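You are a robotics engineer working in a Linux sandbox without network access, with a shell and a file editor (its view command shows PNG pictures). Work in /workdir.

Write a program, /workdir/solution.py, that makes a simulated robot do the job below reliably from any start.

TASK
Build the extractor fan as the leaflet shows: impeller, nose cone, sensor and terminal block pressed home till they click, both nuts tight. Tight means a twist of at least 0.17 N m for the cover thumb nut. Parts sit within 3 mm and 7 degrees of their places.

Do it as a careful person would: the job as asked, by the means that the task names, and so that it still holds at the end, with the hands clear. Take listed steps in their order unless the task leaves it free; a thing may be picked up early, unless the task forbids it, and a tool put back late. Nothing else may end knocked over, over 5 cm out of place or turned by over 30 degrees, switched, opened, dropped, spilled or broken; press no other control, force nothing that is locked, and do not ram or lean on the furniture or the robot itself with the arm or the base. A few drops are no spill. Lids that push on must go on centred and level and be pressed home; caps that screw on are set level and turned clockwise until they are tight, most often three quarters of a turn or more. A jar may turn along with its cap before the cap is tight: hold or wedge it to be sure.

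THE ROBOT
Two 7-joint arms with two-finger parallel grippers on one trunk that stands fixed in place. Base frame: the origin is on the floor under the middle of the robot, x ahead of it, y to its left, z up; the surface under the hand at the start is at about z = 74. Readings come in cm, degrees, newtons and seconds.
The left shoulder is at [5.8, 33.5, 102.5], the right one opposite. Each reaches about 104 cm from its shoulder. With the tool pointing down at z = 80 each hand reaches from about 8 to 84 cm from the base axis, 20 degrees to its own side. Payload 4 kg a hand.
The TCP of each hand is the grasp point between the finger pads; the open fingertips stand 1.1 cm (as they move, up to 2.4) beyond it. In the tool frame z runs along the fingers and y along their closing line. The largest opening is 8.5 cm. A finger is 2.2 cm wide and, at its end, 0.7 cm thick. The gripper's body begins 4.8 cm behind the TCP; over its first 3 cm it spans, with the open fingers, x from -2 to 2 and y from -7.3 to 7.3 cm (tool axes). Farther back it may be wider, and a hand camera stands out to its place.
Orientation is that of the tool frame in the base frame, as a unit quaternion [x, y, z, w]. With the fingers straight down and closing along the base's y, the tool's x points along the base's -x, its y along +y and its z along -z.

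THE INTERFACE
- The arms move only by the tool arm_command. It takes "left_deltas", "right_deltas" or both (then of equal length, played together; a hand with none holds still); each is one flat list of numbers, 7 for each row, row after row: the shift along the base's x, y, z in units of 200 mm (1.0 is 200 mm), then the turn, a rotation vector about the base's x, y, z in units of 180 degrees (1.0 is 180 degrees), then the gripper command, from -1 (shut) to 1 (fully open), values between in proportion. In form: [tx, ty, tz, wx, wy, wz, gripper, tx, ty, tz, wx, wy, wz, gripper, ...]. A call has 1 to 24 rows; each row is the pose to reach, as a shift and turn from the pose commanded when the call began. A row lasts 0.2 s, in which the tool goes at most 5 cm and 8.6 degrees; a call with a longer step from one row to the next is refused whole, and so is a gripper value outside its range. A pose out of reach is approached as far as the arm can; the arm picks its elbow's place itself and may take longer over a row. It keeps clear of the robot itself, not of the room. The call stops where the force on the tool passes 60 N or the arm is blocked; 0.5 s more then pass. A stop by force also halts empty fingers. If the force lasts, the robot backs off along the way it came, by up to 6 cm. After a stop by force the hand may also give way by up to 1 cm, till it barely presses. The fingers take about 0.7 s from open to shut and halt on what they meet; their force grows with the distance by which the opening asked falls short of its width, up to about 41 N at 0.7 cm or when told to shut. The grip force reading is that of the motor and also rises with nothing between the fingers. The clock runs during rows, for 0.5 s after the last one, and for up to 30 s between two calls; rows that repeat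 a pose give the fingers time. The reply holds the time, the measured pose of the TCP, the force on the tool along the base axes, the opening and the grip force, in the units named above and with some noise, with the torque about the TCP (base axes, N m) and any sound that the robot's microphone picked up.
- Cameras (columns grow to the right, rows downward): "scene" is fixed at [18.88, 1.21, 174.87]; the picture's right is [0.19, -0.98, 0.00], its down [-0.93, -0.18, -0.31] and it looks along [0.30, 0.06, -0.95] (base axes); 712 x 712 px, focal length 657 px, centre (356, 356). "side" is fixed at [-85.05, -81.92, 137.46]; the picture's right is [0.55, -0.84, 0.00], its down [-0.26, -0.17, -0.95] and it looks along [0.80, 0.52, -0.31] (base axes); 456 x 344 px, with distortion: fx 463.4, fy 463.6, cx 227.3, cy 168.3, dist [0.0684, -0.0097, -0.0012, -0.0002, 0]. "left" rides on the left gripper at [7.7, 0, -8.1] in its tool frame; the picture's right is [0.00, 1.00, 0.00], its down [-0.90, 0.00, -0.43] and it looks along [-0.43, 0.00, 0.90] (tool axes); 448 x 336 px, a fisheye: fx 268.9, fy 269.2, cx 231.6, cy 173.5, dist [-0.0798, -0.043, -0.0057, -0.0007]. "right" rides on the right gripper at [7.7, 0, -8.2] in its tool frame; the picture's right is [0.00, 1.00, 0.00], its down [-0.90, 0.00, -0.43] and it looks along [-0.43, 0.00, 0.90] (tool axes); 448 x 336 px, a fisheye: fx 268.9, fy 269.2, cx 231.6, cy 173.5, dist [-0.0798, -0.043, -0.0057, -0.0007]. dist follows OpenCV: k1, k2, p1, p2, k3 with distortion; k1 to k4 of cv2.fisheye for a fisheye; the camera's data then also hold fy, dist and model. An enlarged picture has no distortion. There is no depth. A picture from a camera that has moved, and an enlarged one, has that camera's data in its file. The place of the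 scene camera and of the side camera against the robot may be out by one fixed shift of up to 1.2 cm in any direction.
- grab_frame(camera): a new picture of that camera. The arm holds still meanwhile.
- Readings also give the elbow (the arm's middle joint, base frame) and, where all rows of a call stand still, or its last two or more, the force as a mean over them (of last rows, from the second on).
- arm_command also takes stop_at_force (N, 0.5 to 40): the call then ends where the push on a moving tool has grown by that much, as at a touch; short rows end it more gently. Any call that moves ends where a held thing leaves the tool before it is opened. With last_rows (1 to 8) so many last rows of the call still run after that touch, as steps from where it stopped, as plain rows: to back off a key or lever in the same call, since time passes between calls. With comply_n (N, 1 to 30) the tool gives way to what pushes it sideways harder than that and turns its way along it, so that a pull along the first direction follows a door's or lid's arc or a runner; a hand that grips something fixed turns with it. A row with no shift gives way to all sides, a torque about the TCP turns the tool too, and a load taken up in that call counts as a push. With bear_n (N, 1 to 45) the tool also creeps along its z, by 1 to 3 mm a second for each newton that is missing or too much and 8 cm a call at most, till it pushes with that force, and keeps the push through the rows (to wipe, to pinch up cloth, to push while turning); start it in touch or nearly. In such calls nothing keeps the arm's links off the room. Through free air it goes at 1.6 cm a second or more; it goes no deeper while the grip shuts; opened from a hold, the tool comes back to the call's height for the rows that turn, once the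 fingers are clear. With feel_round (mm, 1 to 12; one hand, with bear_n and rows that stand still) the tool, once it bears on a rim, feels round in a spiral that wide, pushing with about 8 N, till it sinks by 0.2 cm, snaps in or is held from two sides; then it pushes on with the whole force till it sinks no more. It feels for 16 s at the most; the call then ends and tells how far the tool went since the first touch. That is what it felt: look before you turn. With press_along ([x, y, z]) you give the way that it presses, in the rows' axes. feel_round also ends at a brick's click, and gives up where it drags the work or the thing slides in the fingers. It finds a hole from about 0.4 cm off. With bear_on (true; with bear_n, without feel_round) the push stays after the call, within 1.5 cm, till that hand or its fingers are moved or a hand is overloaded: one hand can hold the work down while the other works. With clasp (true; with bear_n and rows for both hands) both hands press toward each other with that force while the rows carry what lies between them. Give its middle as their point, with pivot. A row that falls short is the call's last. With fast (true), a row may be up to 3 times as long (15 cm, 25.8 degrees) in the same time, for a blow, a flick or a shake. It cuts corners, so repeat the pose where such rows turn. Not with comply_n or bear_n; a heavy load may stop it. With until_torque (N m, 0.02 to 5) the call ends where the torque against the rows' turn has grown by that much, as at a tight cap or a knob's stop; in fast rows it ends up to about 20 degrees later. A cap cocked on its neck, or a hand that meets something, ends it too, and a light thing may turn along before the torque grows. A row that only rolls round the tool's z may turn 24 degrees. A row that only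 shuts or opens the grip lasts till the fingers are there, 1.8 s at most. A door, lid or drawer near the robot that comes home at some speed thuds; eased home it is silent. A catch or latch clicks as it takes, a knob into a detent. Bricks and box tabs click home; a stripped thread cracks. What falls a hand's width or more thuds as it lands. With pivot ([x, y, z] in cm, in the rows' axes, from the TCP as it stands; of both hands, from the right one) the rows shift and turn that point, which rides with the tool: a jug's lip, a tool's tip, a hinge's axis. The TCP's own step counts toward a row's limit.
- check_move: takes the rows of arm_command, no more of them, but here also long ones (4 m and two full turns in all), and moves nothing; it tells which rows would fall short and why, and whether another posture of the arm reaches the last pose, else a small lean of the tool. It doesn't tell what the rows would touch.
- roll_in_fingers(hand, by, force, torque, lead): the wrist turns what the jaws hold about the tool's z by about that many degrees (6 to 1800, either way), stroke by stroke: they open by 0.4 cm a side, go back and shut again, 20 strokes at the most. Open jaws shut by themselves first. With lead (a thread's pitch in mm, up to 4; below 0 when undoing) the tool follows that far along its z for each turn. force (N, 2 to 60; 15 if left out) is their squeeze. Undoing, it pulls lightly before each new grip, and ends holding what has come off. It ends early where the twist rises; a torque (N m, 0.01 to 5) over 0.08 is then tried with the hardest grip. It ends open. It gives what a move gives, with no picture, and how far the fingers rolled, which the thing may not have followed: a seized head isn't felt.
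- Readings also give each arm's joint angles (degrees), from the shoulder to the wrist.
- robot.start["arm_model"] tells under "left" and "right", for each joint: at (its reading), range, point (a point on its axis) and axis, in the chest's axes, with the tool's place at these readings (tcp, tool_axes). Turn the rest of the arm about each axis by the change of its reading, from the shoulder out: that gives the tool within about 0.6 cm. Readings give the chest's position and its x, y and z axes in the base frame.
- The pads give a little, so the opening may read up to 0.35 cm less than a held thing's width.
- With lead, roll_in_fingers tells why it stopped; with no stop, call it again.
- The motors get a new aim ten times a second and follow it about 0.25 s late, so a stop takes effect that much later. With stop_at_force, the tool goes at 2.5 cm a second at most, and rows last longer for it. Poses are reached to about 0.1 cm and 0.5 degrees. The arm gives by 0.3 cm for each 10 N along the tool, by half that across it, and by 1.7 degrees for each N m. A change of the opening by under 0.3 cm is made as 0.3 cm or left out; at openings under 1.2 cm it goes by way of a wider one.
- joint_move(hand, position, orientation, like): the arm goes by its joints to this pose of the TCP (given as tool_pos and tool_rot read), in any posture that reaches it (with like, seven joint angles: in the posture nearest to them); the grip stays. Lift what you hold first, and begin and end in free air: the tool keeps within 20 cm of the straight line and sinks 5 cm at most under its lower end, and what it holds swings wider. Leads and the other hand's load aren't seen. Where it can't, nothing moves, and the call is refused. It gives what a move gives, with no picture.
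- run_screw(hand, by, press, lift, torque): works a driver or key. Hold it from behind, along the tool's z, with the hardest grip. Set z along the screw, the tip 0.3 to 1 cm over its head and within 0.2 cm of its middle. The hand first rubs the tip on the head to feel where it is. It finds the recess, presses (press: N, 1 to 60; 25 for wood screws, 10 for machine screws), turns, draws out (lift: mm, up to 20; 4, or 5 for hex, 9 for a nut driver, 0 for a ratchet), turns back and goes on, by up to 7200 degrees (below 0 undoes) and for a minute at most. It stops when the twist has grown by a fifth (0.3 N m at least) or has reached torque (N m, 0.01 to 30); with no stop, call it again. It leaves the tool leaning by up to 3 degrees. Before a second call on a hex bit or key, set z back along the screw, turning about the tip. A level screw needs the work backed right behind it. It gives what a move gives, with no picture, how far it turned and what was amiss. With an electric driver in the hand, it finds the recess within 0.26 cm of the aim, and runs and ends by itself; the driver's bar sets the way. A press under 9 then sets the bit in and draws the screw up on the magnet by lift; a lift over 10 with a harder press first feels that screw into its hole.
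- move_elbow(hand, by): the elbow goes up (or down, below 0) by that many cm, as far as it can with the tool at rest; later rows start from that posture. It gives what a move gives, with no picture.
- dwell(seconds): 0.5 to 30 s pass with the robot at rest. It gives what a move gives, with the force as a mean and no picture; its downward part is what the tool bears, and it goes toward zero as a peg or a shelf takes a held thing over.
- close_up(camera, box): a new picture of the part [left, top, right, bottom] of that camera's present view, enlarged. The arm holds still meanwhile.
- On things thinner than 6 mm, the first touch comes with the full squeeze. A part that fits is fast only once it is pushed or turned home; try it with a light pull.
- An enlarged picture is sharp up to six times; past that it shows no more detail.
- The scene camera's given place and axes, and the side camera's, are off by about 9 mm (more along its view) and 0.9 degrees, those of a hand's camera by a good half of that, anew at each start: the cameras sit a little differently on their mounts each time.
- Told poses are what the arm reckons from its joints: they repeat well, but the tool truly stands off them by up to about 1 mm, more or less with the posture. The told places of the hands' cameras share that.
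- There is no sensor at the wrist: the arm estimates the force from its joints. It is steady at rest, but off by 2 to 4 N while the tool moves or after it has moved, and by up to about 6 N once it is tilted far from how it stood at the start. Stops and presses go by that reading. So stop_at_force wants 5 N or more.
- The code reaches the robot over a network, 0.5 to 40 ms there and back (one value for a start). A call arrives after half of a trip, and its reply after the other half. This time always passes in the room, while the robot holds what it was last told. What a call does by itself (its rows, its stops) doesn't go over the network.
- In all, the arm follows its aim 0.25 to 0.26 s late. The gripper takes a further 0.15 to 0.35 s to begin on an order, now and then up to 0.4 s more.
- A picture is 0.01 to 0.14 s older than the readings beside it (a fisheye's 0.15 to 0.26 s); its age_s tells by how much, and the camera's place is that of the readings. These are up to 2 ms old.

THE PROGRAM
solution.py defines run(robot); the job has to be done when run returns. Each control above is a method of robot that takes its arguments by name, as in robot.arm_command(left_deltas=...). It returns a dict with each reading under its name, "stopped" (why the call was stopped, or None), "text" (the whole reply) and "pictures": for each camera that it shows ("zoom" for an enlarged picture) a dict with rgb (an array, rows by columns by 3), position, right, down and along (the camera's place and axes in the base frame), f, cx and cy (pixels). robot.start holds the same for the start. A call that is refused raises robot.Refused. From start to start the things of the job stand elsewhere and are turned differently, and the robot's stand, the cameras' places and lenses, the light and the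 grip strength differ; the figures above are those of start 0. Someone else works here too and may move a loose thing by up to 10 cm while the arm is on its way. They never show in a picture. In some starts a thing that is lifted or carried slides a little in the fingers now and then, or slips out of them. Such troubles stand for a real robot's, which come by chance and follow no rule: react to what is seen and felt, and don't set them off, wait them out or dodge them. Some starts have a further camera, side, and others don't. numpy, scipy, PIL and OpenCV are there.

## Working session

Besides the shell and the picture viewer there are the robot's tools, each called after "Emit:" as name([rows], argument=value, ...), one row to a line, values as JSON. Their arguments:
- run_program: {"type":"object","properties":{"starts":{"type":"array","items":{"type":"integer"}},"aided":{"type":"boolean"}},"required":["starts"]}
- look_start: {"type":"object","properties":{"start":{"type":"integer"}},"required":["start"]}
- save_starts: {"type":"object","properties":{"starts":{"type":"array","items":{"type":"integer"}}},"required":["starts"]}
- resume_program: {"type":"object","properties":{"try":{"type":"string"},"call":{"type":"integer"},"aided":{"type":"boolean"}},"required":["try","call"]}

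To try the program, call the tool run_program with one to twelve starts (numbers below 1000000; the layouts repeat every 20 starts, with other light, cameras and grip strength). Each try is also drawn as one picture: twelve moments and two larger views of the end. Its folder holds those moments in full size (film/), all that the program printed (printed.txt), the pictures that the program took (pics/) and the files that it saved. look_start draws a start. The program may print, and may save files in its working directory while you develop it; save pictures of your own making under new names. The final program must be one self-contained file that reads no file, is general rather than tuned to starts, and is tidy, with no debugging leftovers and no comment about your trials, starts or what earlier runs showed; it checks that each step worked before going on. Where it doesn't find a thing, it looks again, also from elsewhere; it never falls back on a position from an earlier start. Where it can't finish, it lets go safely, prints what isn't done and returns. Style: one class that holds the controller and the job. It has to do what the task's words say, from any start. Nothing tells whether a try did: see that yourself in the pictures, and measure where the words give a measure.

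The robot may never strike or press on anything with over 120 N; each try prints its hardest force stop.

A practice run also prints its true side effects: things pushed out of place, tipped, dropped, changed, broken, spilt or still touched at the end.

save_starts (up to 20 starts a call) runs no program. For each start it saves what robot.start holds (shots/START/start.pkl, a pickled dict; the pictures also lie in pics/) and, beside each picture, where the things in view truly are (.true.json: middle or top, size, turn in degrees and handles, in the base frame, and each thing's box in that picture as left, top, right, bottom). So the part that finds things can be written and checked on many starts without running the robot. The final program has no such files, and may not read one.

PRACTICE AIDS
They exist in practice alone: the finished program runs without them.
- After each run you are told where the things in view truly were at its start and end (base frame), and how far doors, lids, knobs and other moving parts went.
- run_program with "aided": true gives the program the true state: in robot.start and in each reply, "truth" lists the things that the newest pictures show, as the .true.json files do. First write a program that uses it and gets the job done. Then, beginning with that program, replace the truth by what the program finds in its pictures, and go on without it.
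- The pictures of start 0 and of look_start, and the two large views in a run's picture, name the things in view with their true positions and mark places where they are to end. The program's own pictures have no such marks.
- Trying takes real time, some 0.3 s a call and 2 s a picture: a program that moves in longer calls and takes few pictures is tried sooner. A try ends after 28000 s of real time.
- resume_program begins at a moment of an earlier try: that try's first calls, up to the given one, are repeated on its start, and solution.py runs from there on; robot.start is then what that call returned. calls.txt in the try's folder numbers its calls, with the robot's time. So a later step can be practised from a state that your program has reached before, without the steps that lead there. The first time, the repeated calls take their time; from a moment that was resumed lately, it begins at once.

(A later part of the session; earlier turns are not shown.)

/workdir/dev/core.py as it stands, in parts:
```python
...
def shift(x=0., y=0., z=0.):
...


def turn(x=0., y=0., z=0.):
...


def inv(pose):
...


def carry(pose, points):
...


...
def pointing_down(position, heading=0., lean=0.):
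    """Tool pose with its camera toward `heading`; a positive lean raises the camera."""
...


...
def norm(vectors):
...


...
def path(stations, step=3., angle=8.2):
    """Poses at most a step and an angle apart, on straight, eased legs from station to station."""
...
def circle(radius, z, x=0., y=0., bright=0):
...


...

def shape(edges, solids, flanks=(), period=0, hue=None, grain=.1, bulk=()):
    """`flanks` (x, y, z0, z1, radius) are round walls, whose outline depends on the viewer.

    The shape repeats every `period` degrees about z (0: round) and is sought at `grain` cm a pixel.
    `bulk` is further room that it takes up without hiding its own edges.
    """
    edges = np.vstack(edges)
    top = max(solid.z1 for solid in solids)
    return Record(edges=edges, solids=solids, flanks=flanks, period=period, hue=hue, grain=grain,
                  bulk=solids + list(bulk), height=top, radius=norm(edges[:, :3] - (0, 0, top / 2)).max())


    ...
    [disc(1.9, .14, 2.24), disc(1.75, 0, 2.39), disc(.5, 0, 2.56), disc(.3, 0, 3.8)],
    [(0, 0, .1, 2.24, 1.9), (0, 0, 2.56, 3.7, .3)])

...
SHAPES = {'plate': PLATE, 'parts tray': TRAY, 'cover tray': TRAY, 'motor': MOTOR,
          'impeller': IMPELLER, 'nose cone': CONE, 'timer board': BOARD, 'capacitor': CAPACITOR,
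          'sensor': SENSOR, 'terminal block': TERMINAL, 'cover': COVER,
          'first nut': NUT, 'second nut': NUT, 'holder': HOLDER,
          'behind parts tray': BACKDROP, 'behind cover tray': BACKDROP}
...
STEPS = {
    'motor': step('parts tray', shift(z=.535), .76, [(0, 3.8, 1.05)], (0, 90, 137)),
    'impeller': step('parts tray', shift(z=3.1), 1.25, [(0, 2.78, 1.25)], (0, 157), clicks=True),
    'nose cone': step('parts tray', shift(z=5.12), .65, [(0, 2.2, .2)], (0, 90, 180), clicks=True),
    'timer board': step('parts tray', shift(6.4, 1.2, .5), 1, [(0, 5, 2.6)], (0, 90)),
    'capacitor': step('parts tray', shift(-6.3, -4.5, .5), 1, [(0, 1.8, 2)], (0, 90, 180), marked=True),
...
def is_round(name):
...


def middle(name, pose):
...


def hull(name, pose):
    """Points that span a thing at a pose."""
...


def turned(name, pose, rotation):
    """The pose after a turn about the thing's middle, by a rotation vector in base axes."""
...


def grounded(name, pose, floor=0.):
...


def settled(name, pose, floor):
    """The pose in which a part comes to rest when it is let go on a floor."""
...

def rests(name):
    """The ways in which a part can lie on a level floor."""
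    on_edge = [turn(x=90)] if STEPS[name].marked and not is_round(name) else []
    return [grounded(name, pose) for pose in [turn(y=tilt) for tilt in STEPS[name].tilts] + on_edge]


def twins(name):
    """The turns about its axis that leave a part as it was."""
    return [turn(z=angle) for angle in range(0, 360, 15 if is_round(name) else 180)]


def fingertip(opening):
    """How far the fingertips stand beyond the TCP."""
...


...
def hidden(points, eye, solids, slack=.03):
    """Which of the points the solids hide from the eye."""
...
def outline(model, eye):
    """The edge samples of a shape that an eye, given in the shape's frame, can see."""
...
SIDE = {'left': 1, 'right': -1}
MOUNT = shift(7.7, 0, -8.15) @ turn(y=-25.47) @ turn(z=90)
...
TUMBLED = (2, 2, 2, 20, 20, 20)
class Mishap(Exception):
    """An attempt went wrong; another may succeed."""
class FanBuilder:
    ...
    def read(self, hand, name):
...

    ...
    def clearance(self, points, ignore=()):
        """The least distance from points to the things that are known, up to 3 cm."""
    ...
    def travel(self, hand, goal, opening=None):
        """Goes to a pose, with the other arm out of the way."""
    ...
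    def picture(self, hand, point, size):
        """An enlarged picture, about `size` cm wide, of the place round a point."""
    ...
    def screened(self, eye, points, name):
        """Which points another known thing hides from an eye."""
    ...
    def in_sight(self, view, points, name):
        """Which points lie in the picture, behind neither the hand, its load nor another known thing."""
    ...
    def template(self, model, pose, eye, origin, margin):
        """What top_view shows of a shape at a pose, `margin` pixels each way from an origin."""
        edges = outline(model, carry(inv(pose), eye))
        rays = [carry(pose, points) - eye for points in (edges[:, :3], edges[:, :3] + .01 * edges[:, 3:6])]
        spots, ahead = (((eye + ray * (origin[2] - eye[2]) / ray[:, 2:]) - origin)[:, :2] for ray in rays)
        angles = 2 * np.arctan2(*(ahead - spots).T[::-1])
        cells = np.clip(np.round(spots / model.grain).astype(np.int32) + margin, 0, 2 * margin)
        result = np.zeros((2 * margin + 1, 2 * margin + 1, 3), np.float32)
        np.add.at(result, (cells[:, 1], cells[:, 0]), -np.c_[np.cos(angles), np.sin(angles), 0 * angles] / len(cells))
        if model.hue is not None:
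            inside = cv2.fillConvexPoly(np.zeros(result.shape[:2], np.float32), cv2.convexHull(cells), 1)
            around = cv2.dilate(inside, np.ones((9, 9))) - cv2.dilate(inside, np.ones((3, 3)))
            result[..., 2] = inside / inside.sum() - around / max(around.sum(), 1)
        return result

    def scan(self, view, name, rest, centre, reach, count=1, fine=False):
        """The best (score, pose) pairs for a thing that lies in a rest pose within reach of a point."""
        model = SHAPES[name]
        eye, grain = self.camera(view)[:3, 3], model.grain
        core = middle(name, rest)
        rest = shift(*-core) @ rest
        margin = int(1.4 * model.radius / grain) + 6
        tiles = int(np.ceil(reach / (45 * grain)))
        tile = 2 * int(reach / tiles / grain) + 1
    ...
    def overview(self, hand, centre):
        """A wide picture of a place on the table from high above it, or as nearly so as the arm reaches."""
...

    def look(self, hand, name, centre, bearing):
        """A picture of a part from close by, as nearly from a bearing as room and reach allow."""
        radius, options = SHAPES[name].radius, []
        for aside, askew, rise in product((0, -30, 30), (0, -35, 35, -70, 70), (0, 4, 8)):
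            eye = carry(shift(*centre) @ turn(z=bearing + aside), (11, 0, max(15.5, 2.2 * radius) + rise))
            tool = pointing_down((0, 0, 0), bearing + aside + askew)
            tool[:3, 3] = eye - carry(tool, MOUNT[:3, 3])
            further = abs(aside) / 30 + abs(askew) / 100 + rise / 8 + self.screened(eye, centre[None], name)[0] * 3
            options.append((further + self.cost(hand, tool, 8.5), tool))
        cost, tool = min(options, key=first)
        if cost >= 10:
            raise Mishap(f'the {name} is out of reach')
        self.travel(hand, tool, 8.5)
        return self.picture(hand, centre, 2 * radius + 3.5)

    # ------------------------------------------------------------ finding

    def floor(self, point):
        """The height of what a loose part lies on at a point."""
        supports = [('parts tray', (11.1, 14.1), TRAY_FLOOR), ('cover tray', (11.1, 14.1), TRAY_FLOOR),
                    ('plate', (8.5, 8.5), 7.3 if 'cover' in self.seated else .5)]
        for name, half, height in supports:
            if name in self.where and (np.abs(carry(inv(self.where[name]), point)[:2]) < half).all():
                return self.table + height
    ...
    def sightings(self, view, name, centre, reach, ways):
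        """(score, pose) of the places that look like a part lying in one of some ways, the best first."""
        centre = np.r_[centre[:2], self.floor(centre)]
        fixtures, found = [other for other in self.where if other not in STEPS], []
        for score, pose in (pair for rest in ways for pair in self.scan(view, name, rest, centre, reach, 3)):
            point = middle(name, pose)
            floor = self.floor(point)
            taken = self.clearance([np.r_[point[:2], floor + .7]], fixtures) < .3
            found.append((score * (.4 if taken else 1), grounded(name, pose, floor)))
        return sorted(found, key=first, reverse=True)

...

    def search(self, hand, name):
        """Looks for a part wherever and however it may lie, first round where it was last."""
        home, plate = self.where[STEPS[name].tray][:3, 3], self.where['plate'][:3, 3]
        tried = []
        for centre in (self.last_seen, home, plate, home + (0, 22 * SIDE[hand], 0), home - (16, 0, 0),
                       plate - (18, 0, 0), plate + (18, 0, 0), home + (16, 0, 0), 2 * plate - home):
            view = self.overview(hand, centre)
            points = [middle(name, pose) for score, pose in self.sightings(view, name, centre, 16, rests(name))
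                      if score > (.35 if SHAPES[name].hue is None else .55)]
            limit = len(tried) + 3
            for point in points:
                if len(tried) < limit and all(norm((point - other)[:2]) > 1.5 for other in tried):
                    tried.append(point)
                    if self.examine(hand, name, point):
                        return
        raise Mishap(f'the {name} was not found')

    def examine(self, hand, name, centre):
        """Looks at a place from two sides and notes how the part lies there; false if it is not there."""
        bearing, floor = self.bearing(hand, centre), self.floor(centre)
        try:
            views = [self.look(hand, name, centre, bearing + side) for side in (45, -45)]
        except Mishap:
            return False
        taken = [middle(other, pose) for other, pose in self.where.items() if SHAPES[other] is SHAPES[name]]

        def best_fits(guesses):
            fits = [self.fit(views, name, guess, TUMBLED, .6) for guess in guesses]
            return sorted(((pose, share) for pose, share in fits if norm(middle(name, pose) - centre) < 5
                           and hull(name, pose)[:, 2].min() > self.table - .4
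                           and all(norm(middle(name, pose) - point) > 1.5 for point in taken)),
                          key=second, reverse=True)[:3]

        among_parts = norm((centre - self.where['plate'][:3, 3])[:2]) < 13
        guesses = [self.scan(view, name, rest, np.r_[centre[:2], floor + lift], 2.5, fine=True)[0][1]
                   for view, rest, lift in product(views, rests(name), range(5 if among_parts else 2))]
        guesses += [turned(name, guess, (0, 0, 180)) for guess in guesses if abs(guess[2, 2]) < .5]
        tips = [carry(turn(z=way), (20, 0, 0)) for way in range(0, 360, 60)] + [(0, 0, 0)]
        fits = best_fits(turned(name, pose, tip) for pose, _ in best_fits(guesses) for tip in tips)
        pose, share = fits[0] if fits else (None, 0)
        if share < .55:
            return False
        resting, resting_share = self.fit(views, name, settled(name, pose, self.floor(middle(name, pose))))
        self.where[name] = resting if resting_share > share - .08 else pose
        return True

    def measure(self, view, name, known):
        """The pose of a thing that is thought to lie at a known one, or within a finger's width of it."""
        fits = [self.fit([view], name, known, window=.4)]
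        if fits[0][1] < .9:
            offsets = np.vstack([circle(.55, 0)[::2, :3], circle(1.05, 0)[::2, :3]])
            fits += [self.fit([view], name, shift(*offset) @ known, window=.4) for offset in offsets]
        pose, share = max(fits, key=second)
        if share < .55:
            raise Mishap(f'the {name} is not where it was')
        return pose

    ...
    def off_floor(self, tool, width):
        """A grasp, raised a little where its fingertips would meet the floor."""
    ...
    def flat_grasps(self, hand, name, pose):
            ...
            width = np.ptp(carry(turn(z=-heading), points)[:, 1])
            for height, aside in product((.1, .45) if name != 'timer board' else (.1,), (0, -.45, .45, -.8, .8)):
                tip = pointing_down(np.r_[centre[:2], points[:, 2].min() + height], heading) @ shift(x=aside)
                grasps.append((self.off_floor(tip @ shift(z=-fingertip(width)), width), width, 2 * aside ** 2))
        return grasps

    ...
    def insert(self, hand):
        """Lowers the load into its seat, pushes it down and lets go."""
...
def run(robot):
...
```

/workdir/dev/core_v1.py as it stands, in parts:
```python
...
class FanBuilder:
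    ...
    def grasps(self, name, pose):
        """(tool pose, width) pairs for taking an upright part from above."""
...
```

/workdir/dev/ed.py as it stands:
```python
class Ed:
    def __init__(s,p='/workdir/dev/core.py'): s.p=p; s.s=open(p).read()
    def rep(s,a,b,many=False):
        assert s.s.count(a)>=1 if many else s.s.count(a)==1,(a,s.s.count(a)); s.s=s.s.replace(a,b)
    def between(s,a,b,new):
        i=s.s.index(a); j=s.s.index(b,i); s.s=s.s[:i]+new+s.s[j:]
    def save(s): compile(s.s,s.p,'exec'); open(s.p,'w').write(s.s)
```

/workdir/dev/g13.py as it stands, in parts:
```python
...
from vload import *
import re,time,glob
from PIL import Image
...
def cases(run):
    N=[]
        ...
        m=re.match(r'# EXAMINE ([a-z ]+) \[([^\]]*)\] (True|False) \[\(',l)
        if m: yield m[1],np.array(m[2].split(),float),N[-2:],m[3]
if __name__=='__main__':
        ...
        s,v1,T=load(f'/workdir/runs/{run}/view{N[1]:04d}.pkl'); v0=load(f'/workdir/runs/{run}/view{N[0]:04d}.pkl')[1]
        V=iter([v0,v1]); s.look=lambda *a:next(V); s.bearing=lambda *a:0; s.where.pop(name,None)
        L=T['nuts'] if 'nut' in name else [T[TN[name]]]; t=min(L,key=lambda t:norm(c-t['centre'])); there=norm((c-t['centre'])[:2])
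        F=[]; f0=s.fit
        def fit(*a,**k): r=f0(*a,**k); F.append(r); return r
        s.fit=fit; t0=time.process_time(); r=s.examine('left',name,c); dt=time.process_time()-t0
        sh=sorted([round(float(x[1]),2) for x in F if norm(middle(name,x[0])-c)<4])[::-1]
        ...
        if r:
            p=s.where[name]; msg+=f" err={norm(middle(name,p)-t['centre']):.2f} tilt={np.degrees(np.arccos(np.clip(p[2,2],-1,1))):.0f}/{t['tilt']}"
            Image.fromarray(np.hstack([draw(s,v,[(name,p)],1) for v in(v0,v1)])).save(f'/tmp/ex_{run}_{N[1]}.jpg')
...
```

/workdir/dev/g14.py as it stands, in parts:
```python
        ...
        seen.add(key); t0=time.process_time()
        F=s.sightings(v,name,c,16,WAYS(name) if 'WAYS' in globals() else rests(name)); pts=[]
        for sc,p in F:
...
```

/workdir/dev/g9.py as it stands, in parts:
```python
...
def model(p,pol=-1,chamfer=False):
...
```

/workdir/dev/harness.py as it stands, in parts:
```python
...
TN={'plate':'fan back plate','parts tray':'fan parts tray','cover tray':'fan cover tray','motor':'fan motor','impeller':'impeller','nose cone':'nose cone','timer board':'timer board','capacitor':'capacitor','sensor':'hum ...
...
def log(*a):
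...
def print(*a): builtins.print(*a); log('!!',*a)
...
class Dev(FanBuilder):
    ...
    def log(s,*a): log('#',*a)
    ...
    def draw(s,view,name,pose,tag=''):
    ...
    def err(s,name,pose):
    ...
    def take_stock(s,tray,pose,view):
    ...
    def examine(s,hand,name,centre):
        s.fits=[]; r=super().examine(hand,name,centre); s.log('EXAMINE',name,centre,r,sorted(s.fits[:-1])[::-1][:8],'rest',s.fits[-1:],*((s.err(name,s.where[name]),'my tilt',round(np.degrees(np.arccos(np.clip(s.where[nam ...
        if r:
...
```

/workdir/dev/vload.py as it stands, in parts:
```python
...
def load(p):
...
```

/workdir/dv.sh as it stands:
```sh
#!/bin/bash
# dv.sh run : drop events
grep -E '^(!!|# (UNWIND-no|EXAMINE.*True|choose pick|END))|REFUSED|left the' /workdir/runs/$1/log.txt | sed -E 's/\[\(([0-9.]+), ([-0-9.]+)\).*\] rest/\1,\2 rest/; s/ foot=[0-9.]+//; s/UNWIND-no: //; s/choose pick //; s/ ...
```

```bash
cd /workdir && cat > /tmp/e.py <<'EOF'
import sys; sys.path.insert(0,'/workdir/dev')
from ed import Ed
e=Ed()
e.between('def shape(edges','POSTS =','''def shape(edges, solids, flanks=(), period=0, hue=None, band=None, grain=.1, bulk=()):
    """`flanks` (x, y, z0, z1, radius) are round walls, whose outline depends on the viewer.

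    The shape repeats every `period` degrees about z (0: round) and is sought at `grain` cm a pixel.
    It shows its `hue` all over, or only at the points of a `band`.
    `bulk` is further room that it takes up without hiding its own edges.
    """
    edges = np.vstack(edges)
    top = max(solid.z1 for solid in solids)
    return Record(edges=edges, solids=solids, flanks=flanks, period=period, hue=hue, band=band, grain=grain,
                  bulk=solids + list(bulk), height=top, radius=norm(edges[:, :3] - (0, 0, top / 2)).max())


''')
e.rep('''    [(0, 0, .1, 2.24, 1.9), (0, 0, 2.56, 3.7, .3)])''','''    [(0, 0, .1, 2.24, 1.9), (0, 0, 2.56, 3.7, .3)],
    hue=26, band=np.vstack([circle(1.9, z)[:, :3] for z in (.95, 1.25, 1.55)]))''')
e.between('''        edges = outline(model, carry(inv(pose), eye))
        rays = [''','''    def scan(self''','''        def spots(points):
            rays = carry(pose, points) - eye
            return (eye + rays * (origin[2] - eye[2]) / rays[:, 2:] - origin)[:, :2] / model.grain + margin

        def cells(points):
            return np.clip(spots(points).round().astype(np.int32), 0, 2 * margin)

        edges = outline(model, carry(inv(pose), eye))
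        angles = 2 * np.arctan2(*(spots(edges[:, :3] + .01 * edges[:, 3:6]) - spots(edges[:, :3])).T[::-1])
        result = np.zeros((2 * margin + 1, 2 * margin + 1, 3), np.float32)
        np.add.at(result, tuple(cells(edges[:, :3]).T[::-1]),
                  -np.c_[np.cos(angles), np.sin(angles), 0 * angles] / len(edges))
        inside = np.zeros(result.shape[:2], np.float32)
        if model.band is not None:
            inside[tuple(cells(model.band[~hidden(model.band, carry(inv(pose), eye), model.solids)]).T[::-1])] = 1
            inside = cv2.dilate(inside, np.ones((3, 3)))
        elif model.hue is not None:
            cv2.fillConvexPoly(inside, cv2.convexHull(cells(edges[:, :3])), 1)
        around = cv2.dilate(inside, np.ones((9, 9))) - cv2.dilate(inside, np.ones((3, 3)))
        result[..., 2] = (inside - around * inside.sum() / max(around.sum(), 1)) / max(inside.sum(), 200)
        return result

''')
e.rep('''            taken = self.clearance([np.r_[point[:2], floor + .7]], fixtures) < .3
            found.append((score * (.4 if taken else 1), grounded(name, pose, floor)))''','''            taken = self.clearance([np.r_[point[:2], max(point[2], floor + .7)]], fixtures) < .3
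            found.append((score * (.4 if taken else 1), grounded(name, pose, floor)))''')
e.between('def rests(name):','def twins(name):','''def rests(name, tilts=None):
    """The ways in which a part can lie on a level floor, or lean on something at other tilts."""
    on_edge = [turn(x=90)] if STEPS[name].marked and not is_round(name) else []
    return [grounded(name, pose) for pose in [turn(y=tilt) for tilt in tilts or STEPS[name].tilts] + on_edge]


def leanings(name, step):
    return rests(name, range(0, min(max(STEPS[name].tilts) + 45, 181), step))


''')
e.rep("product(views, rests(name), range(5 if among_parts else 2))","product(views, leanings(name, 30), range(4 if among_parts else 2))")
e.rep("self.sightings(view, name, centre, 16, rests(name))","self.sightings(view, name, centre, 16, leanings(name, 45))")
e.save()
EOF
python3 /tmp/e.py; sed -i "s/WAYS(name) if 'WAYS' in globals() else rests(name)/leanings(name,45)/" dev/g14.py; cd dev; export OMP_NUM_THREADS=1; (timeout 570 python3 g14.py 034_start17 037_start23 037_start24 > /tmp/o1 2>&1) & (timeout 570 python3 g14.py 037_start25 037_start26 036_start20 036_start21 > /tmp/o2 2>&1); wait; cat /tmp/o1 /tmp/o2 | cut -c5-
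```

```text
17 83 motor tilt 136 r 22 hit [(0, 1.3, 0.1)] false [0.78, 0.63, 0.54] 8s
17 96 motor tilt 137 r 22 hit [(0, 1.25, 0.0)] false [0.67, 0.56, 0.33] 8s
17 199 motor tilt 137 r 22 hit [(0, 1.21, 0.0)] false [0.76, 0.57] 8s
23 84 motor tilt 90 r 22 hit [(0, 1.06, 0.0)] false [0.19, 0.12] 8s
23 99 motor tilt 90 r 22 hit [(0, 1.08, 0.1)] false [0.5, 0.34] 8s
23 157 motor tilt 90 r 14 hit [(0, 1.24, 0.2)] false [0.23, 0.2] 8s
23 178 motor tilt 90 r 14 hit [(0, 1.22, 0.1)] false [0.48, 0.35, 0.11] 8s
23 213 motor tilt 90 r 12 hit [(0, 1.09, 0.2)] false [0.22, 0.14, 0.14] 8s
23 243 motor tilt 90 r 12 hit [(0, 1.22, 0.2)] false [0.24, 0.17] 8s
23 307 motor tilt 3 r 7 hit [(0, 0.66, 0.1)] false [0.4, 0.22, 0.17] 8s
23 337 motor tilt 32 r 15 hit [(0, 0.79, 0.4)] false [0.32, 0.31, 0.29] 8s
23 367 motor tilt 137 r 0 hit [(0, 0.67, 0.2)] false [0.28] 8s
23 467 motor tilt 137 r 0 hit [(0, 0.88, 0.3)] false [0.51, 0.4, 0.38] 8s
23 591 motor tilt 137 r 0 hit [(0, 0.88, 0.3)] false [0.5, 0.4, 0.38] 8s
23 758 motor tilt 137 r 0 hit [] false [0.74, 0.65, 0.56] 8s
24 86 motor tilt 0 r 19 hit [(0, 0.97, 0.1)] false [0.37, 0.35, 0.3] 8s
24 116 motor tilt 0 r 17 hit [(0, 0.93, 0.1)] false [0.36, 0.34, 0.31] 8s
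24 146 motor tilt 138 r 2 hit [(0, 0.73, 0.2)] false [0.4, 0.37, 0.29] 8s
24 202 motor tilt 127 r 4 hit [(0, 0.97, 0.3)] false [0.19] 9s
24 238 motor tilt 127 r 4 hit [(0, 0.97, 0.3)] false [0.41, 0.35, 0.18] 9s
24 270 motor tilt 127 r 4 hit [(0, 0.97, 0.3)] false [0.39] 9s
24 380 motor tilt 127 r 2 hit [(0, 0.89, 0.4)] false [0.35, 0.34] 8s
25 86 motor tilt 29 r 0 hit [(4, 0.32, 0.9)] false [0.39, 0.39, 0.39] 8s
26 86 motor tilt 0 r 11 hit [(0, 0.9, 0.1)] false [0.61, 0.52, 0.46] 8s
26 107 motor tilt 0 r 17 hit [(0, 1.16, 0.7)] false [0.63, 0.49, 0.49] 8s
26 137 motor tilt 97 r 8 hit [(0, 1.03, 0.1)] false [0.58, 0.33, 0.31] 8s
26 203 motor tilt 97 r 8 hit [(0, 0.8, 0.6)] false [0.39, 0.38, 0.25] 8s
26 264 motor tilt 97 r 8 hit [(0, 1.0, 0.2)] false [0.6, 0.53, 0.44] 8s
26 326 motor tilt 138 r 2 hit [(0, 0.79, 0.1)] false [0.44, 0.4, 0.18] 8s
26 350 motor tilt 138 r 2 hit [(0, 0.91, 0.1)] false [0.6, 0.42, 0.4] 8s
26 400 motor tilt 138 r 2 hit [(0, 0.91, 0.2)] false [0.38, 0.36, 0.25] 8s
26 467 motor tilt 138 r 2 hit [(0, 0.8, 0.1)] false [0.63, 0.43, 0.37] 8s
20 86 motor tilt 7 r 8 hit [(0, 0.52, 0.3)] false [0.41, 0.4, 0.31] 8s
20 139 impeller tilt 4 r 2 hit [(0, 0.86, 0.1)] false [0.51] 16s
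20 193 nose cone tilt 171 r 15 hit [(0, 0.93, 0.2)] false [0.58, 0.54, 0.53] 3s
20 233 nose cone tilt 86 r 36 hit [(0, 0.69, 0.0)] false [0.53, 0.51, 0.49] 3s
20 317 timer board tilt 85 r 8 hit [(0, 0.7, 0.1)] false [0.62, 0.55, 0.42] 6s
20 361 timer board tilt 90 r 25 hit [(0, 1.05, 0.1)] false [0.44, 0.38] 6s
20 474 capacitor tilt 90 r 15 hit [(0, 1.59, 0.1)] false [0.74, 0.62] 5s
20 602 sensor tilt 90 r 21 hit [(0, 1.74, 0.1)] false [0.61, 0.48, 0.25] 4s
20 624 sensor tilt 90 r 22 hit [(0, 1.7, 0.0)] false [0.58] 4s
20 731 terminal block tilt 90 r 32 hit [(0, 1.75, 0.1)] false [] 4s
20 785 terminal block tilt 90 r 28 hit [(0, 1.68, 0.2)] false [0.53] 4s
20 874 cover tilt 3 r 22 hit [(0, 0.88, 0.2)] false [] 5s
20 926 first nut tilt 0 r 30 hit [(0, 0.9, 0.2)] false [0.47, 0.45, 0.44] 4s
20 1018 second nut tilt 0 r 19 hit [(0, 0.93, 0.1)] false [0.49, 0.48, 0.46] 4s
21 84 motor tilt 0 r 19 hit [(0, 0.94, 0.3)] false [0.47, 0.47, 0.44] 9s
21 114 motor tilt 0 r 19 hit [(0, 0.98, 0.1)] false [0.43, 0.43, 0.38] 8s
21 166 impeller tilt 0 r 20 hit [(0, 1.53, 0.1)] false [] 17s
21 220 nose cone tilt 0 r 13 hit [(0, 0.95, 0.2)] false [0.32, 0.27, 0.22] 3s
21 273 timer board tilt 74 r 19 hit [(0, 1.51, 0.1)] false [0.84] 6s
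21 343 capacitor tilt 0 r 24 hit [(0, 1.21, 0.1)] false [0.75, 0.54, 0.19] 5s
21 440 sensor tilt 90 r 27 hit [(0, 1.74, 0.1)] false [0.52, 0.45] 4s
21 573 terminal block tilt 90 r 11 hit [(0, 1.68, 0.1)] false [0.67, 0.61] 5s
```

```bash
cd /workdir && cat > /tmp/e.py <<'EOF'
import sys; sys.path.insert(0,'/workdir/dev')
from ed import Ed
e=Ed()
e.between('    def search(self, hand, name):','    def measure(self','''    def search(self, hand, name):
        """Looks for a part wherever and however it may lie, first round where it was last and at its seat."""
        home, plate = self.where[STEPS[name].tray][:3, 3], self.where['plate'][:3, 3]
        seat, tried = middle(name, self.where['plate'] @ STEPS[name].seat), []
        for centre in (self.last_seen, home, plate, home + (0, 22 * SIDE[hand], 0), home - (16, 0, 0),
                       plate - (18, 0, 0), plate + (18, 0, 0), home + (16, 0, 0), 2 * plate - home):
            sightings = self.sightings(self.overview(hand, centre), name, centre, 16, leanings(name, 45))
            sightings = [(score, middle(name, pose)) for score, pose in sightings if score > .35]
            limit = len(tried) + 3
            for _, point in sorted(sightings + [(.6, seat)], key=first, reverse=True):
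                if len(tried) < limit and all(norm((point - other)[:2]) > 1.5 for other in tried):
                    tried.append(point)
                    if self.examine(hand, name, point):
                        return
        raise Mishap(f'the {name} was not found')

    def examine(self, hand, name, centre):
        """Looks at a place from two sides and above and notes how the part lies; false if it is not there."""
        bearing, floor = self.bearing(hand, centre), self.floor(centre)
        try:
            views = [self.look(hand, name, centre, bearing + side, aside)
                     for side, aside in ((50, 11), (0, 2), (-50, 11))]
        except Mishap:
            return False
        taken = [middle(other, pose) for other, pose in self.where.items() if SHAPES[other] is SHAPES[name]]

        def possible(pose):
            points, point = hull(name, pose), middle(name, pose)
            return (norm(point - centre) < 5 and points[:, 2].min() > self.table - .4
                    and all(norm(point - other) > 1.5 for other in taken)
                    and np.mean([self.in_sight(view, points, name) for view in views]) > .4)

        def best_fits(guesses):
            fits = (self.fit(views, name, guess, TUMBLED, .6) for guess in guesses)
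            return sorted((fit for fit in fits if possible(fit[0])), key=second, reverse=True)[:3]

        among_parts = norm((centre - self.where['plate'][:3, 3])[:2]) < 13
        guesses = [max((self.scan(view, name, rest, np.r_[centre[:2], floor + lift], 2.5, fine=True)[0]
                        for view in views), key=first)[1]
                   for rest, lift in product(leanings(name, 30), range(4 if among_parts else 2))]
        guesses += [turned(name, guess, (0, 0, 180)) for guess in guesses if abs(guess[2, 2]) < .6]
        tips = [carry(turn(z=way), (20, 0, 0)) for way in range(0, 360, 60)] + [(0, 0, 0)]
        fits = best_fits(turned(name, pose, tip) for pose, _ in best_fits(guesses) for tip in tips)
        if not fits or fits[0][1] < .55:
            return False
        pose, share = fits[0]
        resting, resting_share = self.fit(views, name, settled(name, pose, self.floor(middle(name, pose))))
        self.where[name] = resting if resting_share > share - .08 else pose
        return True

''')
e.between('    def look(self, hand, name','    # ------------------------------------------------------------ finding','''    def look(self, hand, name, centre, bearing, aside=11):
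        """A picture of a part from close by, as nearly from `aside` cm along a bearing as room and reach allow."""
        radius, options = SHAPES[name].radius, []
        for round_by, askew, rise in product((0, -30, 30), (0, -35, 35, -70, 70), (0, 4, 8)):
            eye = carry(shift(*centre) @ turn(z=bearing + round_by), (aside, 0, max(15.5, 2.2 * radius) + rise))
            tool = pointing_down((0, 0, 0), bearing + round_by + askew)
            tool[:3, 3] = eye - carry(tool, MOUNT[:3, 3])
            blind = self.screened(eye, centre[None], name)[0]
            further = abs(round_by) / 30 + abs(askew) / 100 + rise / 8 + 3 * blind
            options.append((further + self.cost(hand, tool, 8.5), tool))
        cost, tool = min(options, key=first)
        if cost >= 10:
            raise Mishap(f'the {name} is out of reach')
        self.travel(hand, tool, 8.5)
        return self.picture(hand, centre, 2 * radius + 3.5)

''')
e.rep('''            for height, aside in product((.1, .45) if name != 'timer board' else (.1,), (0, -.45, .45, -.8, .8)):
                tip = pointing_down(np.r_[centre[:2], points[:, 2].min() + height], heading) @ shift(x=aside)
                grasps.append((self.off_floor(tip @ shift(z=-fingertip(width)), width), width, 2 * aside ** 2))''','''            for height, aside in product(np.arange(.1, .4 * np.ptp(points[:, 2]), .35), (0, -.45, .45, -.8, .8)):
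                tip = pointing_down(np.r_[centre[:2], points[:, 2].min() + height], heading) @ shift(x=aside)
                grasps.append((self.off_floor(tip @ shift(z=-fingertip(width)), width), width, 2 * aside ** 2))''')
e.save()
g=Ed('/workdir/dev/g13.py')
g.rep("V=iter([v0,v1]); s.look=lambda *a:next(V)","V=iter([v0,load(f'/workdir/runs/{run}/view{N[2]:04d}.pkl')[1] if int(run[:3])>37 else v0,v1]); s.look=lambda *a:next(V)")
g.rep("N[-2:],m[3]","(N[-2:] if int(run[:3])<38 else [N[-3],N[-1],N[-2]]),m[3]")
g.rep("        F=[]; f0=s.fit","        key=(name,tuple(np.round(c/2)),tuple(np.round(t['centre'])) if there<4 else 0)\n        if key in seen or there>4 and was=='False' and (len(seen)%4 or os.environ.get('POS')): seen.append(key); continue\n        seen.append(key); F=[]; f0=s.fit")
g.rep("import re,time,glob","import re,time,glob,os")
g.save()
EOF
python3 /tmp/e.py; cd dev; export OMP_NUM_THREADS=1; (POS=1 timeout 1500 python3 g13.py 037_start23 037_start24 036_start21 > /tmp/o1 2>&1) & (POS=1 timeout 1500 python3 g13.py 037_start25 037_start26 036_start20  > /tmp/o2 2>&1); wait; cat /tmp/o1 /tmp/o2 | cut -c10-
```

```text
23 105 motor off=2.6 was=True now=True [0.88, 0.87, 0.87, 0.86] 12s err=0.06 tilt=90/90
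23 205 motor off=1.5 was=True now=True [0.9, 0.9, 0.9, 0.9] 12s err=0.12 tilt=90/90
23 255 motor off=1.9 was=True now=True [0.9, 0.89, 0.89, 0.88] 22s err=0.11 tilt=90/90
23 313 motor off=0.1 was=True now=True [0.9, 0.9, 0.89, 0.89] 22s err=0.08 tilt=3/3
23 343 motor off=0.6 was=True now=True [0.91, 0.91, 0.91, 0.9] 12s err=0.08 tilt=32/32
23 745 motor off=24.6 was=True now=False [0.44, 0.28, 0.26, 0.26] 11s
24 92 motor off=0.0 was=True now=True [0.87, 0.86, 0.86, 0.86] 12s err=0.13 tilt=0/0
24 122 motor off=0.2 was=True now=True [0.87, 0.87, 0.87, 0.87] 12s err=0.08 tilt=0/0
24 194 motor off=0.3 was=True now=True [0.83, 0.82, 0.8, 0.7] 23s err=0.06 tilt=138/138
24 276 motor off=0.3 was=False now=True [0.79, 0.79, 0.79, 0.71] 22s err=0.13 tilt=128/127
21 90 motor off=0.1 was=True now=True [0.86, 0.86, 0.86, 0.85] 12s err=0.11 tilt=0/0
21 172 impeller off=0.0 was=True now=True [0.86, 0.86, 0.86, 0.86] 22s err=0.12 tilt=0/0
21 226 nose cone off=0.3 was=True now=True [0.9, 0.89, 0.84, 0.82] 6s err=0.08 tilt=0/0
21 279 timer board off=0.1 was=True now=True [0.91, 0.91, 0.91, 0.91] 11s err=0.09 tilt=74/74
21 349 capacitor off=0.1 was=True now=True [1.0, 1.0, 1.0, 1.0] 8s err=0.03 tilt=180/0
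21 446 sensor off=0.1 was=True now=True [0.81, 0.81, 0.81, 0.81] 7s err=0.04 tilt=90/90
21 579 terminal block off=0.1 was=True now=True [0.95, 0.95, 0.94, 0.94] 14s err=0.06 tilt=90/90
25 92 motor off=18.9 was=True now=True [0.62, 0.6, 0.54, 0.53] 12s err=20.53 tilt=124/29
25 283 motor off=0.2 was=False now=True [0.83, 0.83, 0.82, 0.82] 22s err=0.10 tilt=29/29
26 113 motor off=0.1 was=True now=True [0.82, 0.81, 0.81, 0.8] 12s err=0.03 tilt=0/0
26 270 motor off=1.6 was=True now=True [0.69, 0.69, 0.68, 0.67] 21s err=1.50 tilt=83/97
26 406 motor off=3.9 was=True now=True [0.86, 0.86, 0.84, 0.74] 22s err=0.12 tilt=138/138
26 924 motor off=0.2 was=False now=False [0.0, 0.0, 0.0, 0.0] 10s
20 92 motor off=0.3 was=True now=True [0.78, 0.77, 0.76, 0.75] 22s err=0.09 tilt=8/7
20 145 impeller off=0.2 was=True now=True [0.81, 0.81, 0.8, 0.8] 40s err=0.10 tilt=4/4
20 199 nose cone off=0.3 was=True now=True [0.8, 0.78, 0.76, 0.75] 6s err=0.16 tilt=171/171
20 239 nose cone off=0.2 was=True now=True [0.84, 0.82, 0.82, 0.81] 6s err=0.10 tilt=84/86
20 323 timer board off=0.1 was=True now=True [0.76, 0.76, 0.76, 0.76] 19s err=0.06 tilt=84/85
20 367 timer board off=0.2 was=True now=True [0.75, 0.75, 0.75, 0.75] 10s err=0.09 tilt=90/90
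20 397 timer board off=0.1 was=True now=True [0.73, 0.73, 0.73, 0.73] 10s err=0.05 tilt=90/90
20 480 capacitor off=0.1 was=True now=True [0.99, 0.99, 0.98, 0.98] 8s err=0.05 tilt=90/90
20 608 sensor off=0.0 was=True now=True [0.8, 0.78, 0.77, 0.77] 7s err=0.02 tilt=90/90
20 630 sensor off=0.1 was=True now=True [0.75, 0.75, 0.75, 0.75] 7s err=0.09 tilt=90/90
20 737 terminal block off=0.2 was=True now=True [0.86, 0.86, 0.81, 0.81] 8s err=0.03 tilt=90/90
20 792 terminal block off=0.3 was=True now=True [0.89, 0.89, 0.88, 0.88] 7s err=0.06 tilt=89/90
20 880 cover off=0.2 was=True now=True [0.95, 0.95, 0.95, 0.95] 19s err=0.16 tilt=3/3
20 932 first nut off=0.1 was=True now=True [0.87, 0.86, 0.85, 0.85] 7s err=0.12 tilt=3/0
20 1024 second nut off=0.1 was=True now=True [0.86, 0.83, 0.83, 0.83] 7s err=0.12 tilt=0/0
```

```bash
cd /workdir; cat > /tmp/e.py <<'EOF'
import sys; sys.path.insert(0,'/workdir/dev')
from ed import Ed
e=Ed()
e.rep('''        seat, tried = middle(name, self.where['plate'] @ STEPS[name].seat), []
''','''        seat = middle(name, self.where['plate'] @ STEPS[name].seat)
        tried, best = [], (None, 0)
''')
e.rep('''                if len(tried) < limit and all(norm((point - other)[:2]) > 1.5 for other in tried):
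                    tried.append(point)
                    if self.examine(hand, name, point):
                        return
        raise Mishap(f'the {name} was not found')
''','''                if best[1] < .7 and len(tried) < limit and all(norm((point - other)[:2]) > 1.5 for other in tried):
                    tried.append(point)
                    with suppress(Mishap):
                        best = max(best, self.examine(hand, name, point), key=second)
            if best[1] >= .7:
                break
        if best[1] < .55:
            raise Mishap(f'the {name} was not found')
        self.where[name] = best[0]
''')
e.rep('''        """Looks at a place from two sides and above and notes how the part lies; false if it is not there."""
        bearing, floor = self.bearing(hand, centre), self.floor(centre)
        try:
            views = [self.look(hand, name, centre, bearing + side, aside)
                     for side, aside in ((50, 11), (0, 2), (-50, 11))]
        except Mishap:
            return False
''','''        """Looks at a place from two sides and above; returns the part's likeliest pose there, and its share."""
        bearing, floor = self.bearing(hand, centre), self.floor(centre)
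        views = [self.look(hand, name, centre, bearing + side, aside) for side, aside in ((50, 11), (0, 2), (-50, 11))]
''')
e.between('''        guesses += [turned(name, guess, (0, 0, 180))''','''    def measure(self''','''        tips = [carry(turn(z=way), (20, 0, 0)) for way in range(0, 360, 60)] + [(0, 0, 0)]
        end_over = shift(z=2 * SHAPES[name].edges[:, 2].mean()) @ turn(x=180)
        guesses = [pose @ flip for pose, _ in best_fits(guesses) for flip in (np.eye(4), end_over)]
        fits = best_fits(turned(name, pose, tip) for pose, _ in best_fits(guesses) for tip in tips)
        if not fits:
            return None, 0
        pose, share = fits[0]
        resting, resting_share = self.fit(views, name, settled(name, pose, self.floor(middle(name, pose))))
        return resting if resting_share > share - .08 else pose, share

''')
e.save()
h=Ed('/workdir/dev/harness.py')
h.between("        s.fits=[]; r=super().examine","    def measure(","""        s.fits=[]; p,sh=super().examine(hand,name,centre); r=sh>=.55; s.log('EXAMINE',name,centre,r,[(round(sh,2),0)],'rest',s.fits[-1:],*((s.err(name,p),'my tilt',round(np.degrees(np.arccos(np.clip(p[2,2],-1,1))))) if r else ()))
        if r:
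            for v in s.exam[0]: s.draw(v,name,p)
        s.exam=None; return p,sh
""")
h.save()
g=Ed('/workdir/dev/g13.py')
g.rep("r=s.examine('left',name,c);","p,shr=s.examine('left',name,c); r=shr>=.55;")
g.rep("p=s.where[name]; msg+=","msg+=")
g.save()
EOF
python3 /tmp/e.py; cat > dev/g15.py <<'EOF'
"""g15.py run... : redo the first take_stock of both trays"""
from g13 import *
for run in sys.argv[1:]:
    L=open(f'/workdir/runs/{run}/log.txt').read().split('\n'); N=[int(l.split()[0]) for i,l in enumerate(L[:-1]) if 'close_up' in l and L[i+1].startswith('# scan[find_tray]')][:2]
    if len(N)<2: continue
    s,_,T=load(f'/workdir/runs/{run}/view{N[1]:04d}.pkl'); out=[]
    s.table_for={'left':s.table,'right':s.table}; sg=s.sightings; sc={}
    def sightings(v,name,*a):
        r=sg(v,name,*a); sc[name]=(r[0][0],next((x for x,p in r if norm(middle(name,p)-middle(name,r[0][1]))>2),0)); return r
    s.sightings=sightings
    for n,tray in zip(N,('cover tray','parts tray')):
        v=load(f'/workdir/runs/{run}/view{n:04d}.pkl')[1]; t=T.get('fan '+tray)
        c=np.r_[t['centre'][:2],s.table]; pose=s.fit([v],tray,s.scan(v,tray,np.eye(4),c,5,2)[0][1])[0]; s.take_stock(tray,pose,v)
    for name in STEPS:
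        if name not in s.where: out.append(f'{name}:MISSING'); continue
        Ls=T['nuts'] if 'nut' in name else [T[TN[name]]]; d=min(norm((middle(name,s.where[name])-t['centre'])[:2]) for t in Ls)
        out.append(f"{name.split()[-1][:3]} {sc[name][0]:.2f}/{sc[name][1]:.2f}"+(f' ERR{d:.1f}' if d>.4 else ''))
    print(run[-7:],*out,flush=True)
EOF
cd dev; export OMP_NUM_THREADS=1; (POS=1 timeout 570 python3 g13.py 037_start26 037_start24 > /tmp/o1 2>&1) & (timeout 570 python3 g15.py $(cd ../runs; ls -d 028* 03[3467]*) > /tmp/o2 2>&1); wait; cut -c10- /tmp/o1; cat /tmp/o2
```

```text
26 113 motor off=0.1 was=True now=True [0.82, 0.81, 0.81, 0.81] 16s err=0.03 tilt=0/0
26 270 motor off=1.6 was=True now=True [0.69, 0.68, 0.68, 0.68] 26s err=1.50 tilt=83/97
26 406 motor off=3.9 was=True now=True [0.86, 0.85, 0.84, 0.83] 28s err=0.11 tilt=138/138
26 924 motor off=0.2 was=False now=False [0.0, 0.0, 0.0, 0.0] 12s
24 92 motor off=0.0 was=True now=True [0.86, 0.86, 0.86, 0.86] 14s err=0.13 tilt=0/0
24 122 motor off=0.2 was=True now=True [0.87, 0.87, 0.87, 0.87] 13s err=0.08 tilt=0/0
24 194 motor off=0.3 was=True now=True [0.83, 0.82, 0.81, 0.8] 27s err=0.05 tilt=138/138
24 276 motor off=0.3 was=False now=True [0.81, 0.79, 0.79, 0.79] 28s err=0.14 tilt=127/127
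start11 mot 0.85/0.65 imp 1.46/0.00 con 0.93/0.19 boa 0.97/0.28 cap 1.07/0.83 sen 1.76/0.00 blo 1.81/0.00 cov 0.89/0.00 nut 0.90/0.88 nut 0.88/0.18
_start2 mot 0.79/0.71 imp 1.41/0.00 con 0.94/0.54 boa 0.96/0.66 cap 1.11/0.85 sen 1.61/0.49 blo 1.76/0.00 cov 0.88/0.00 nut 0.88/0.79 nut 0.79/0.37
_start7 mot 0.84/0.67 imp 1.48/0.00 con 0.93/0.52 boa 0.96/0.60 cap 1.27/0.83 sen 1.74/0.00 blo 1.81/0.00 cov 0.88/0.00 nut 0.87/0.86 nut 0.86/0.40
_start8 mot 0.81/0.74 imp 1.50/0.00 con 0.93/0.51 boa 0.78/0.61 cap 1.00/0.80 sen 1.68/0.60 blo 1.76/0.49 cov 0.88/0.00 nut 0.83/0.73 nut 0.73/0.25
start12 mot 0.78/0.67 imp 1.40/0.00 con 0.92/0.53 boa 0.80/0.58 cap 1.13/0.82 sen 1.61/0.58 blo 1.81/0.43 cov 0.88/0.00 nut 0.89/0.88 nut 0.88/0.29
start13 mot 0.82/0.67 imp 1.52/0.00 con 0.94/0.53 boa 0.87/0.61 cap 1.08/0.75 sen 1.72/0.00 blo 1.75/0.54 cov 0.88/0.00 nut 0.86/0.83 nut 0.83/0.17
start14 mot 0.86/0.75 imp 1.45/0.00 con 0.95/0.52 boa 0.89/0.63 cap 1.14/0.85 sen 1.75/0.59 blo 1.81/0.00 cov 0.89/0.00 nut 0.81/0.72 nut 0.72/0.30
start15 mot 0.90/0.72 imp 1.40/0.00 con 0.95/0.47 boa 0.75/0.43 cap 1.28/0.83 sen 1.77/0.00 blo 1.80/0.00 cov 0.88/0.00 nut 0.86/0.81 nut 0.81/0.30
start16 mot 0.85/0.69 imp 1.48/0.00 con 0.92/0.53 boa 0.78/0.58 cap 1.27/0.78 sen 1.70/0.00 blo 1.82/0.00 cov 0.89/0.00 nut 0.83/0.83 nut 0.83/0.13
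start17 mot 0.83/0.75 imp 1.50/0.00 con 0.95/0.45 boa 0.94/0.48 cap 1.37/0.84 sen 1.75/0.00 blo 1.75/0.53 cov 0.89/0.00 nut 0.85/0.81 nut 0.81/0.14
start18 mot 0.85/0.75 imp 1.53/0.00 con 0.94/0.32 boa 0.93/0.34 cap 0.97/0.71 sen 1.70/0.00 blo 1.77/0.00 cov 0.88/0.00 nut 0.89/0.80 nut 0.80/0.36
start19 mot 0.84/0.77 imp 1.45/0.00 con 0.94/0.55 boa 0.87/0.64 cap 1.11/0.83 sen 1.69/0.61 blo 1.82/0.00 cov 0.89/0.00 nut 0.78/0.77 nut 0.77/0.30
start20 mot 0.83/0.66 imp 1.43/0.00 con 0.94/0.52 boa 0.87/0.71 cap 1.14/0.81 sen 1.72/0.58 blo 1.82/0.00 cov 0.89/0.00 nut 0.85/0.79 nut 0.79/0.38
start21 mot 0.82/0.78 imp 1.51/0.00 con 0.94/0.51 boa 0.75/0.61 cap 1.19/0.85 sen 1.73/0.00 blo 1.77/0.50 cov 0.88/0.00 nut 0.84/0.73 nut 0.73/0.31
start23 mot 0.82/0.76 imp 1.54/0.00 con 0.95/0.53 boa 0.84/0.71 cap 1.16/0.84 sen 1.74/0.00 blo 1.76/0.53 cov 0.89/0.00 nut 0.88/0.78 nut 0.78/0.16
start24 mot 0.85/0.66 imp 1.32/0.00 con 0.91/0.53 boa 0.73/0.63 cap 1.11/0.81 sen 1.68/0.57 blo 1.81/0.28 cov 0.89/0.00 nut 0.85/0.80 nut 0.80/0.28
start25 mot 0.81/0.62 imp 1.50/0.00 con 0.94/0.54 boa 0.93/0.26 cap 1.16/0.82 sen 1.67/0.61 blo 1.77/0.50 cov 0.89/0.00 nut 0.85/0.81 nut 0.81/0.16
start26 mot 0.81/0.73 imp 1.43/0.00 con 0.92/0.46 boa 0.80/0.66 cap 1.21/0.77 sen 1.70/0.00 blo 1.82/0.00 cov 0.89/0.00 nut 0.86/0.71 nut 0.71/0.31
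```

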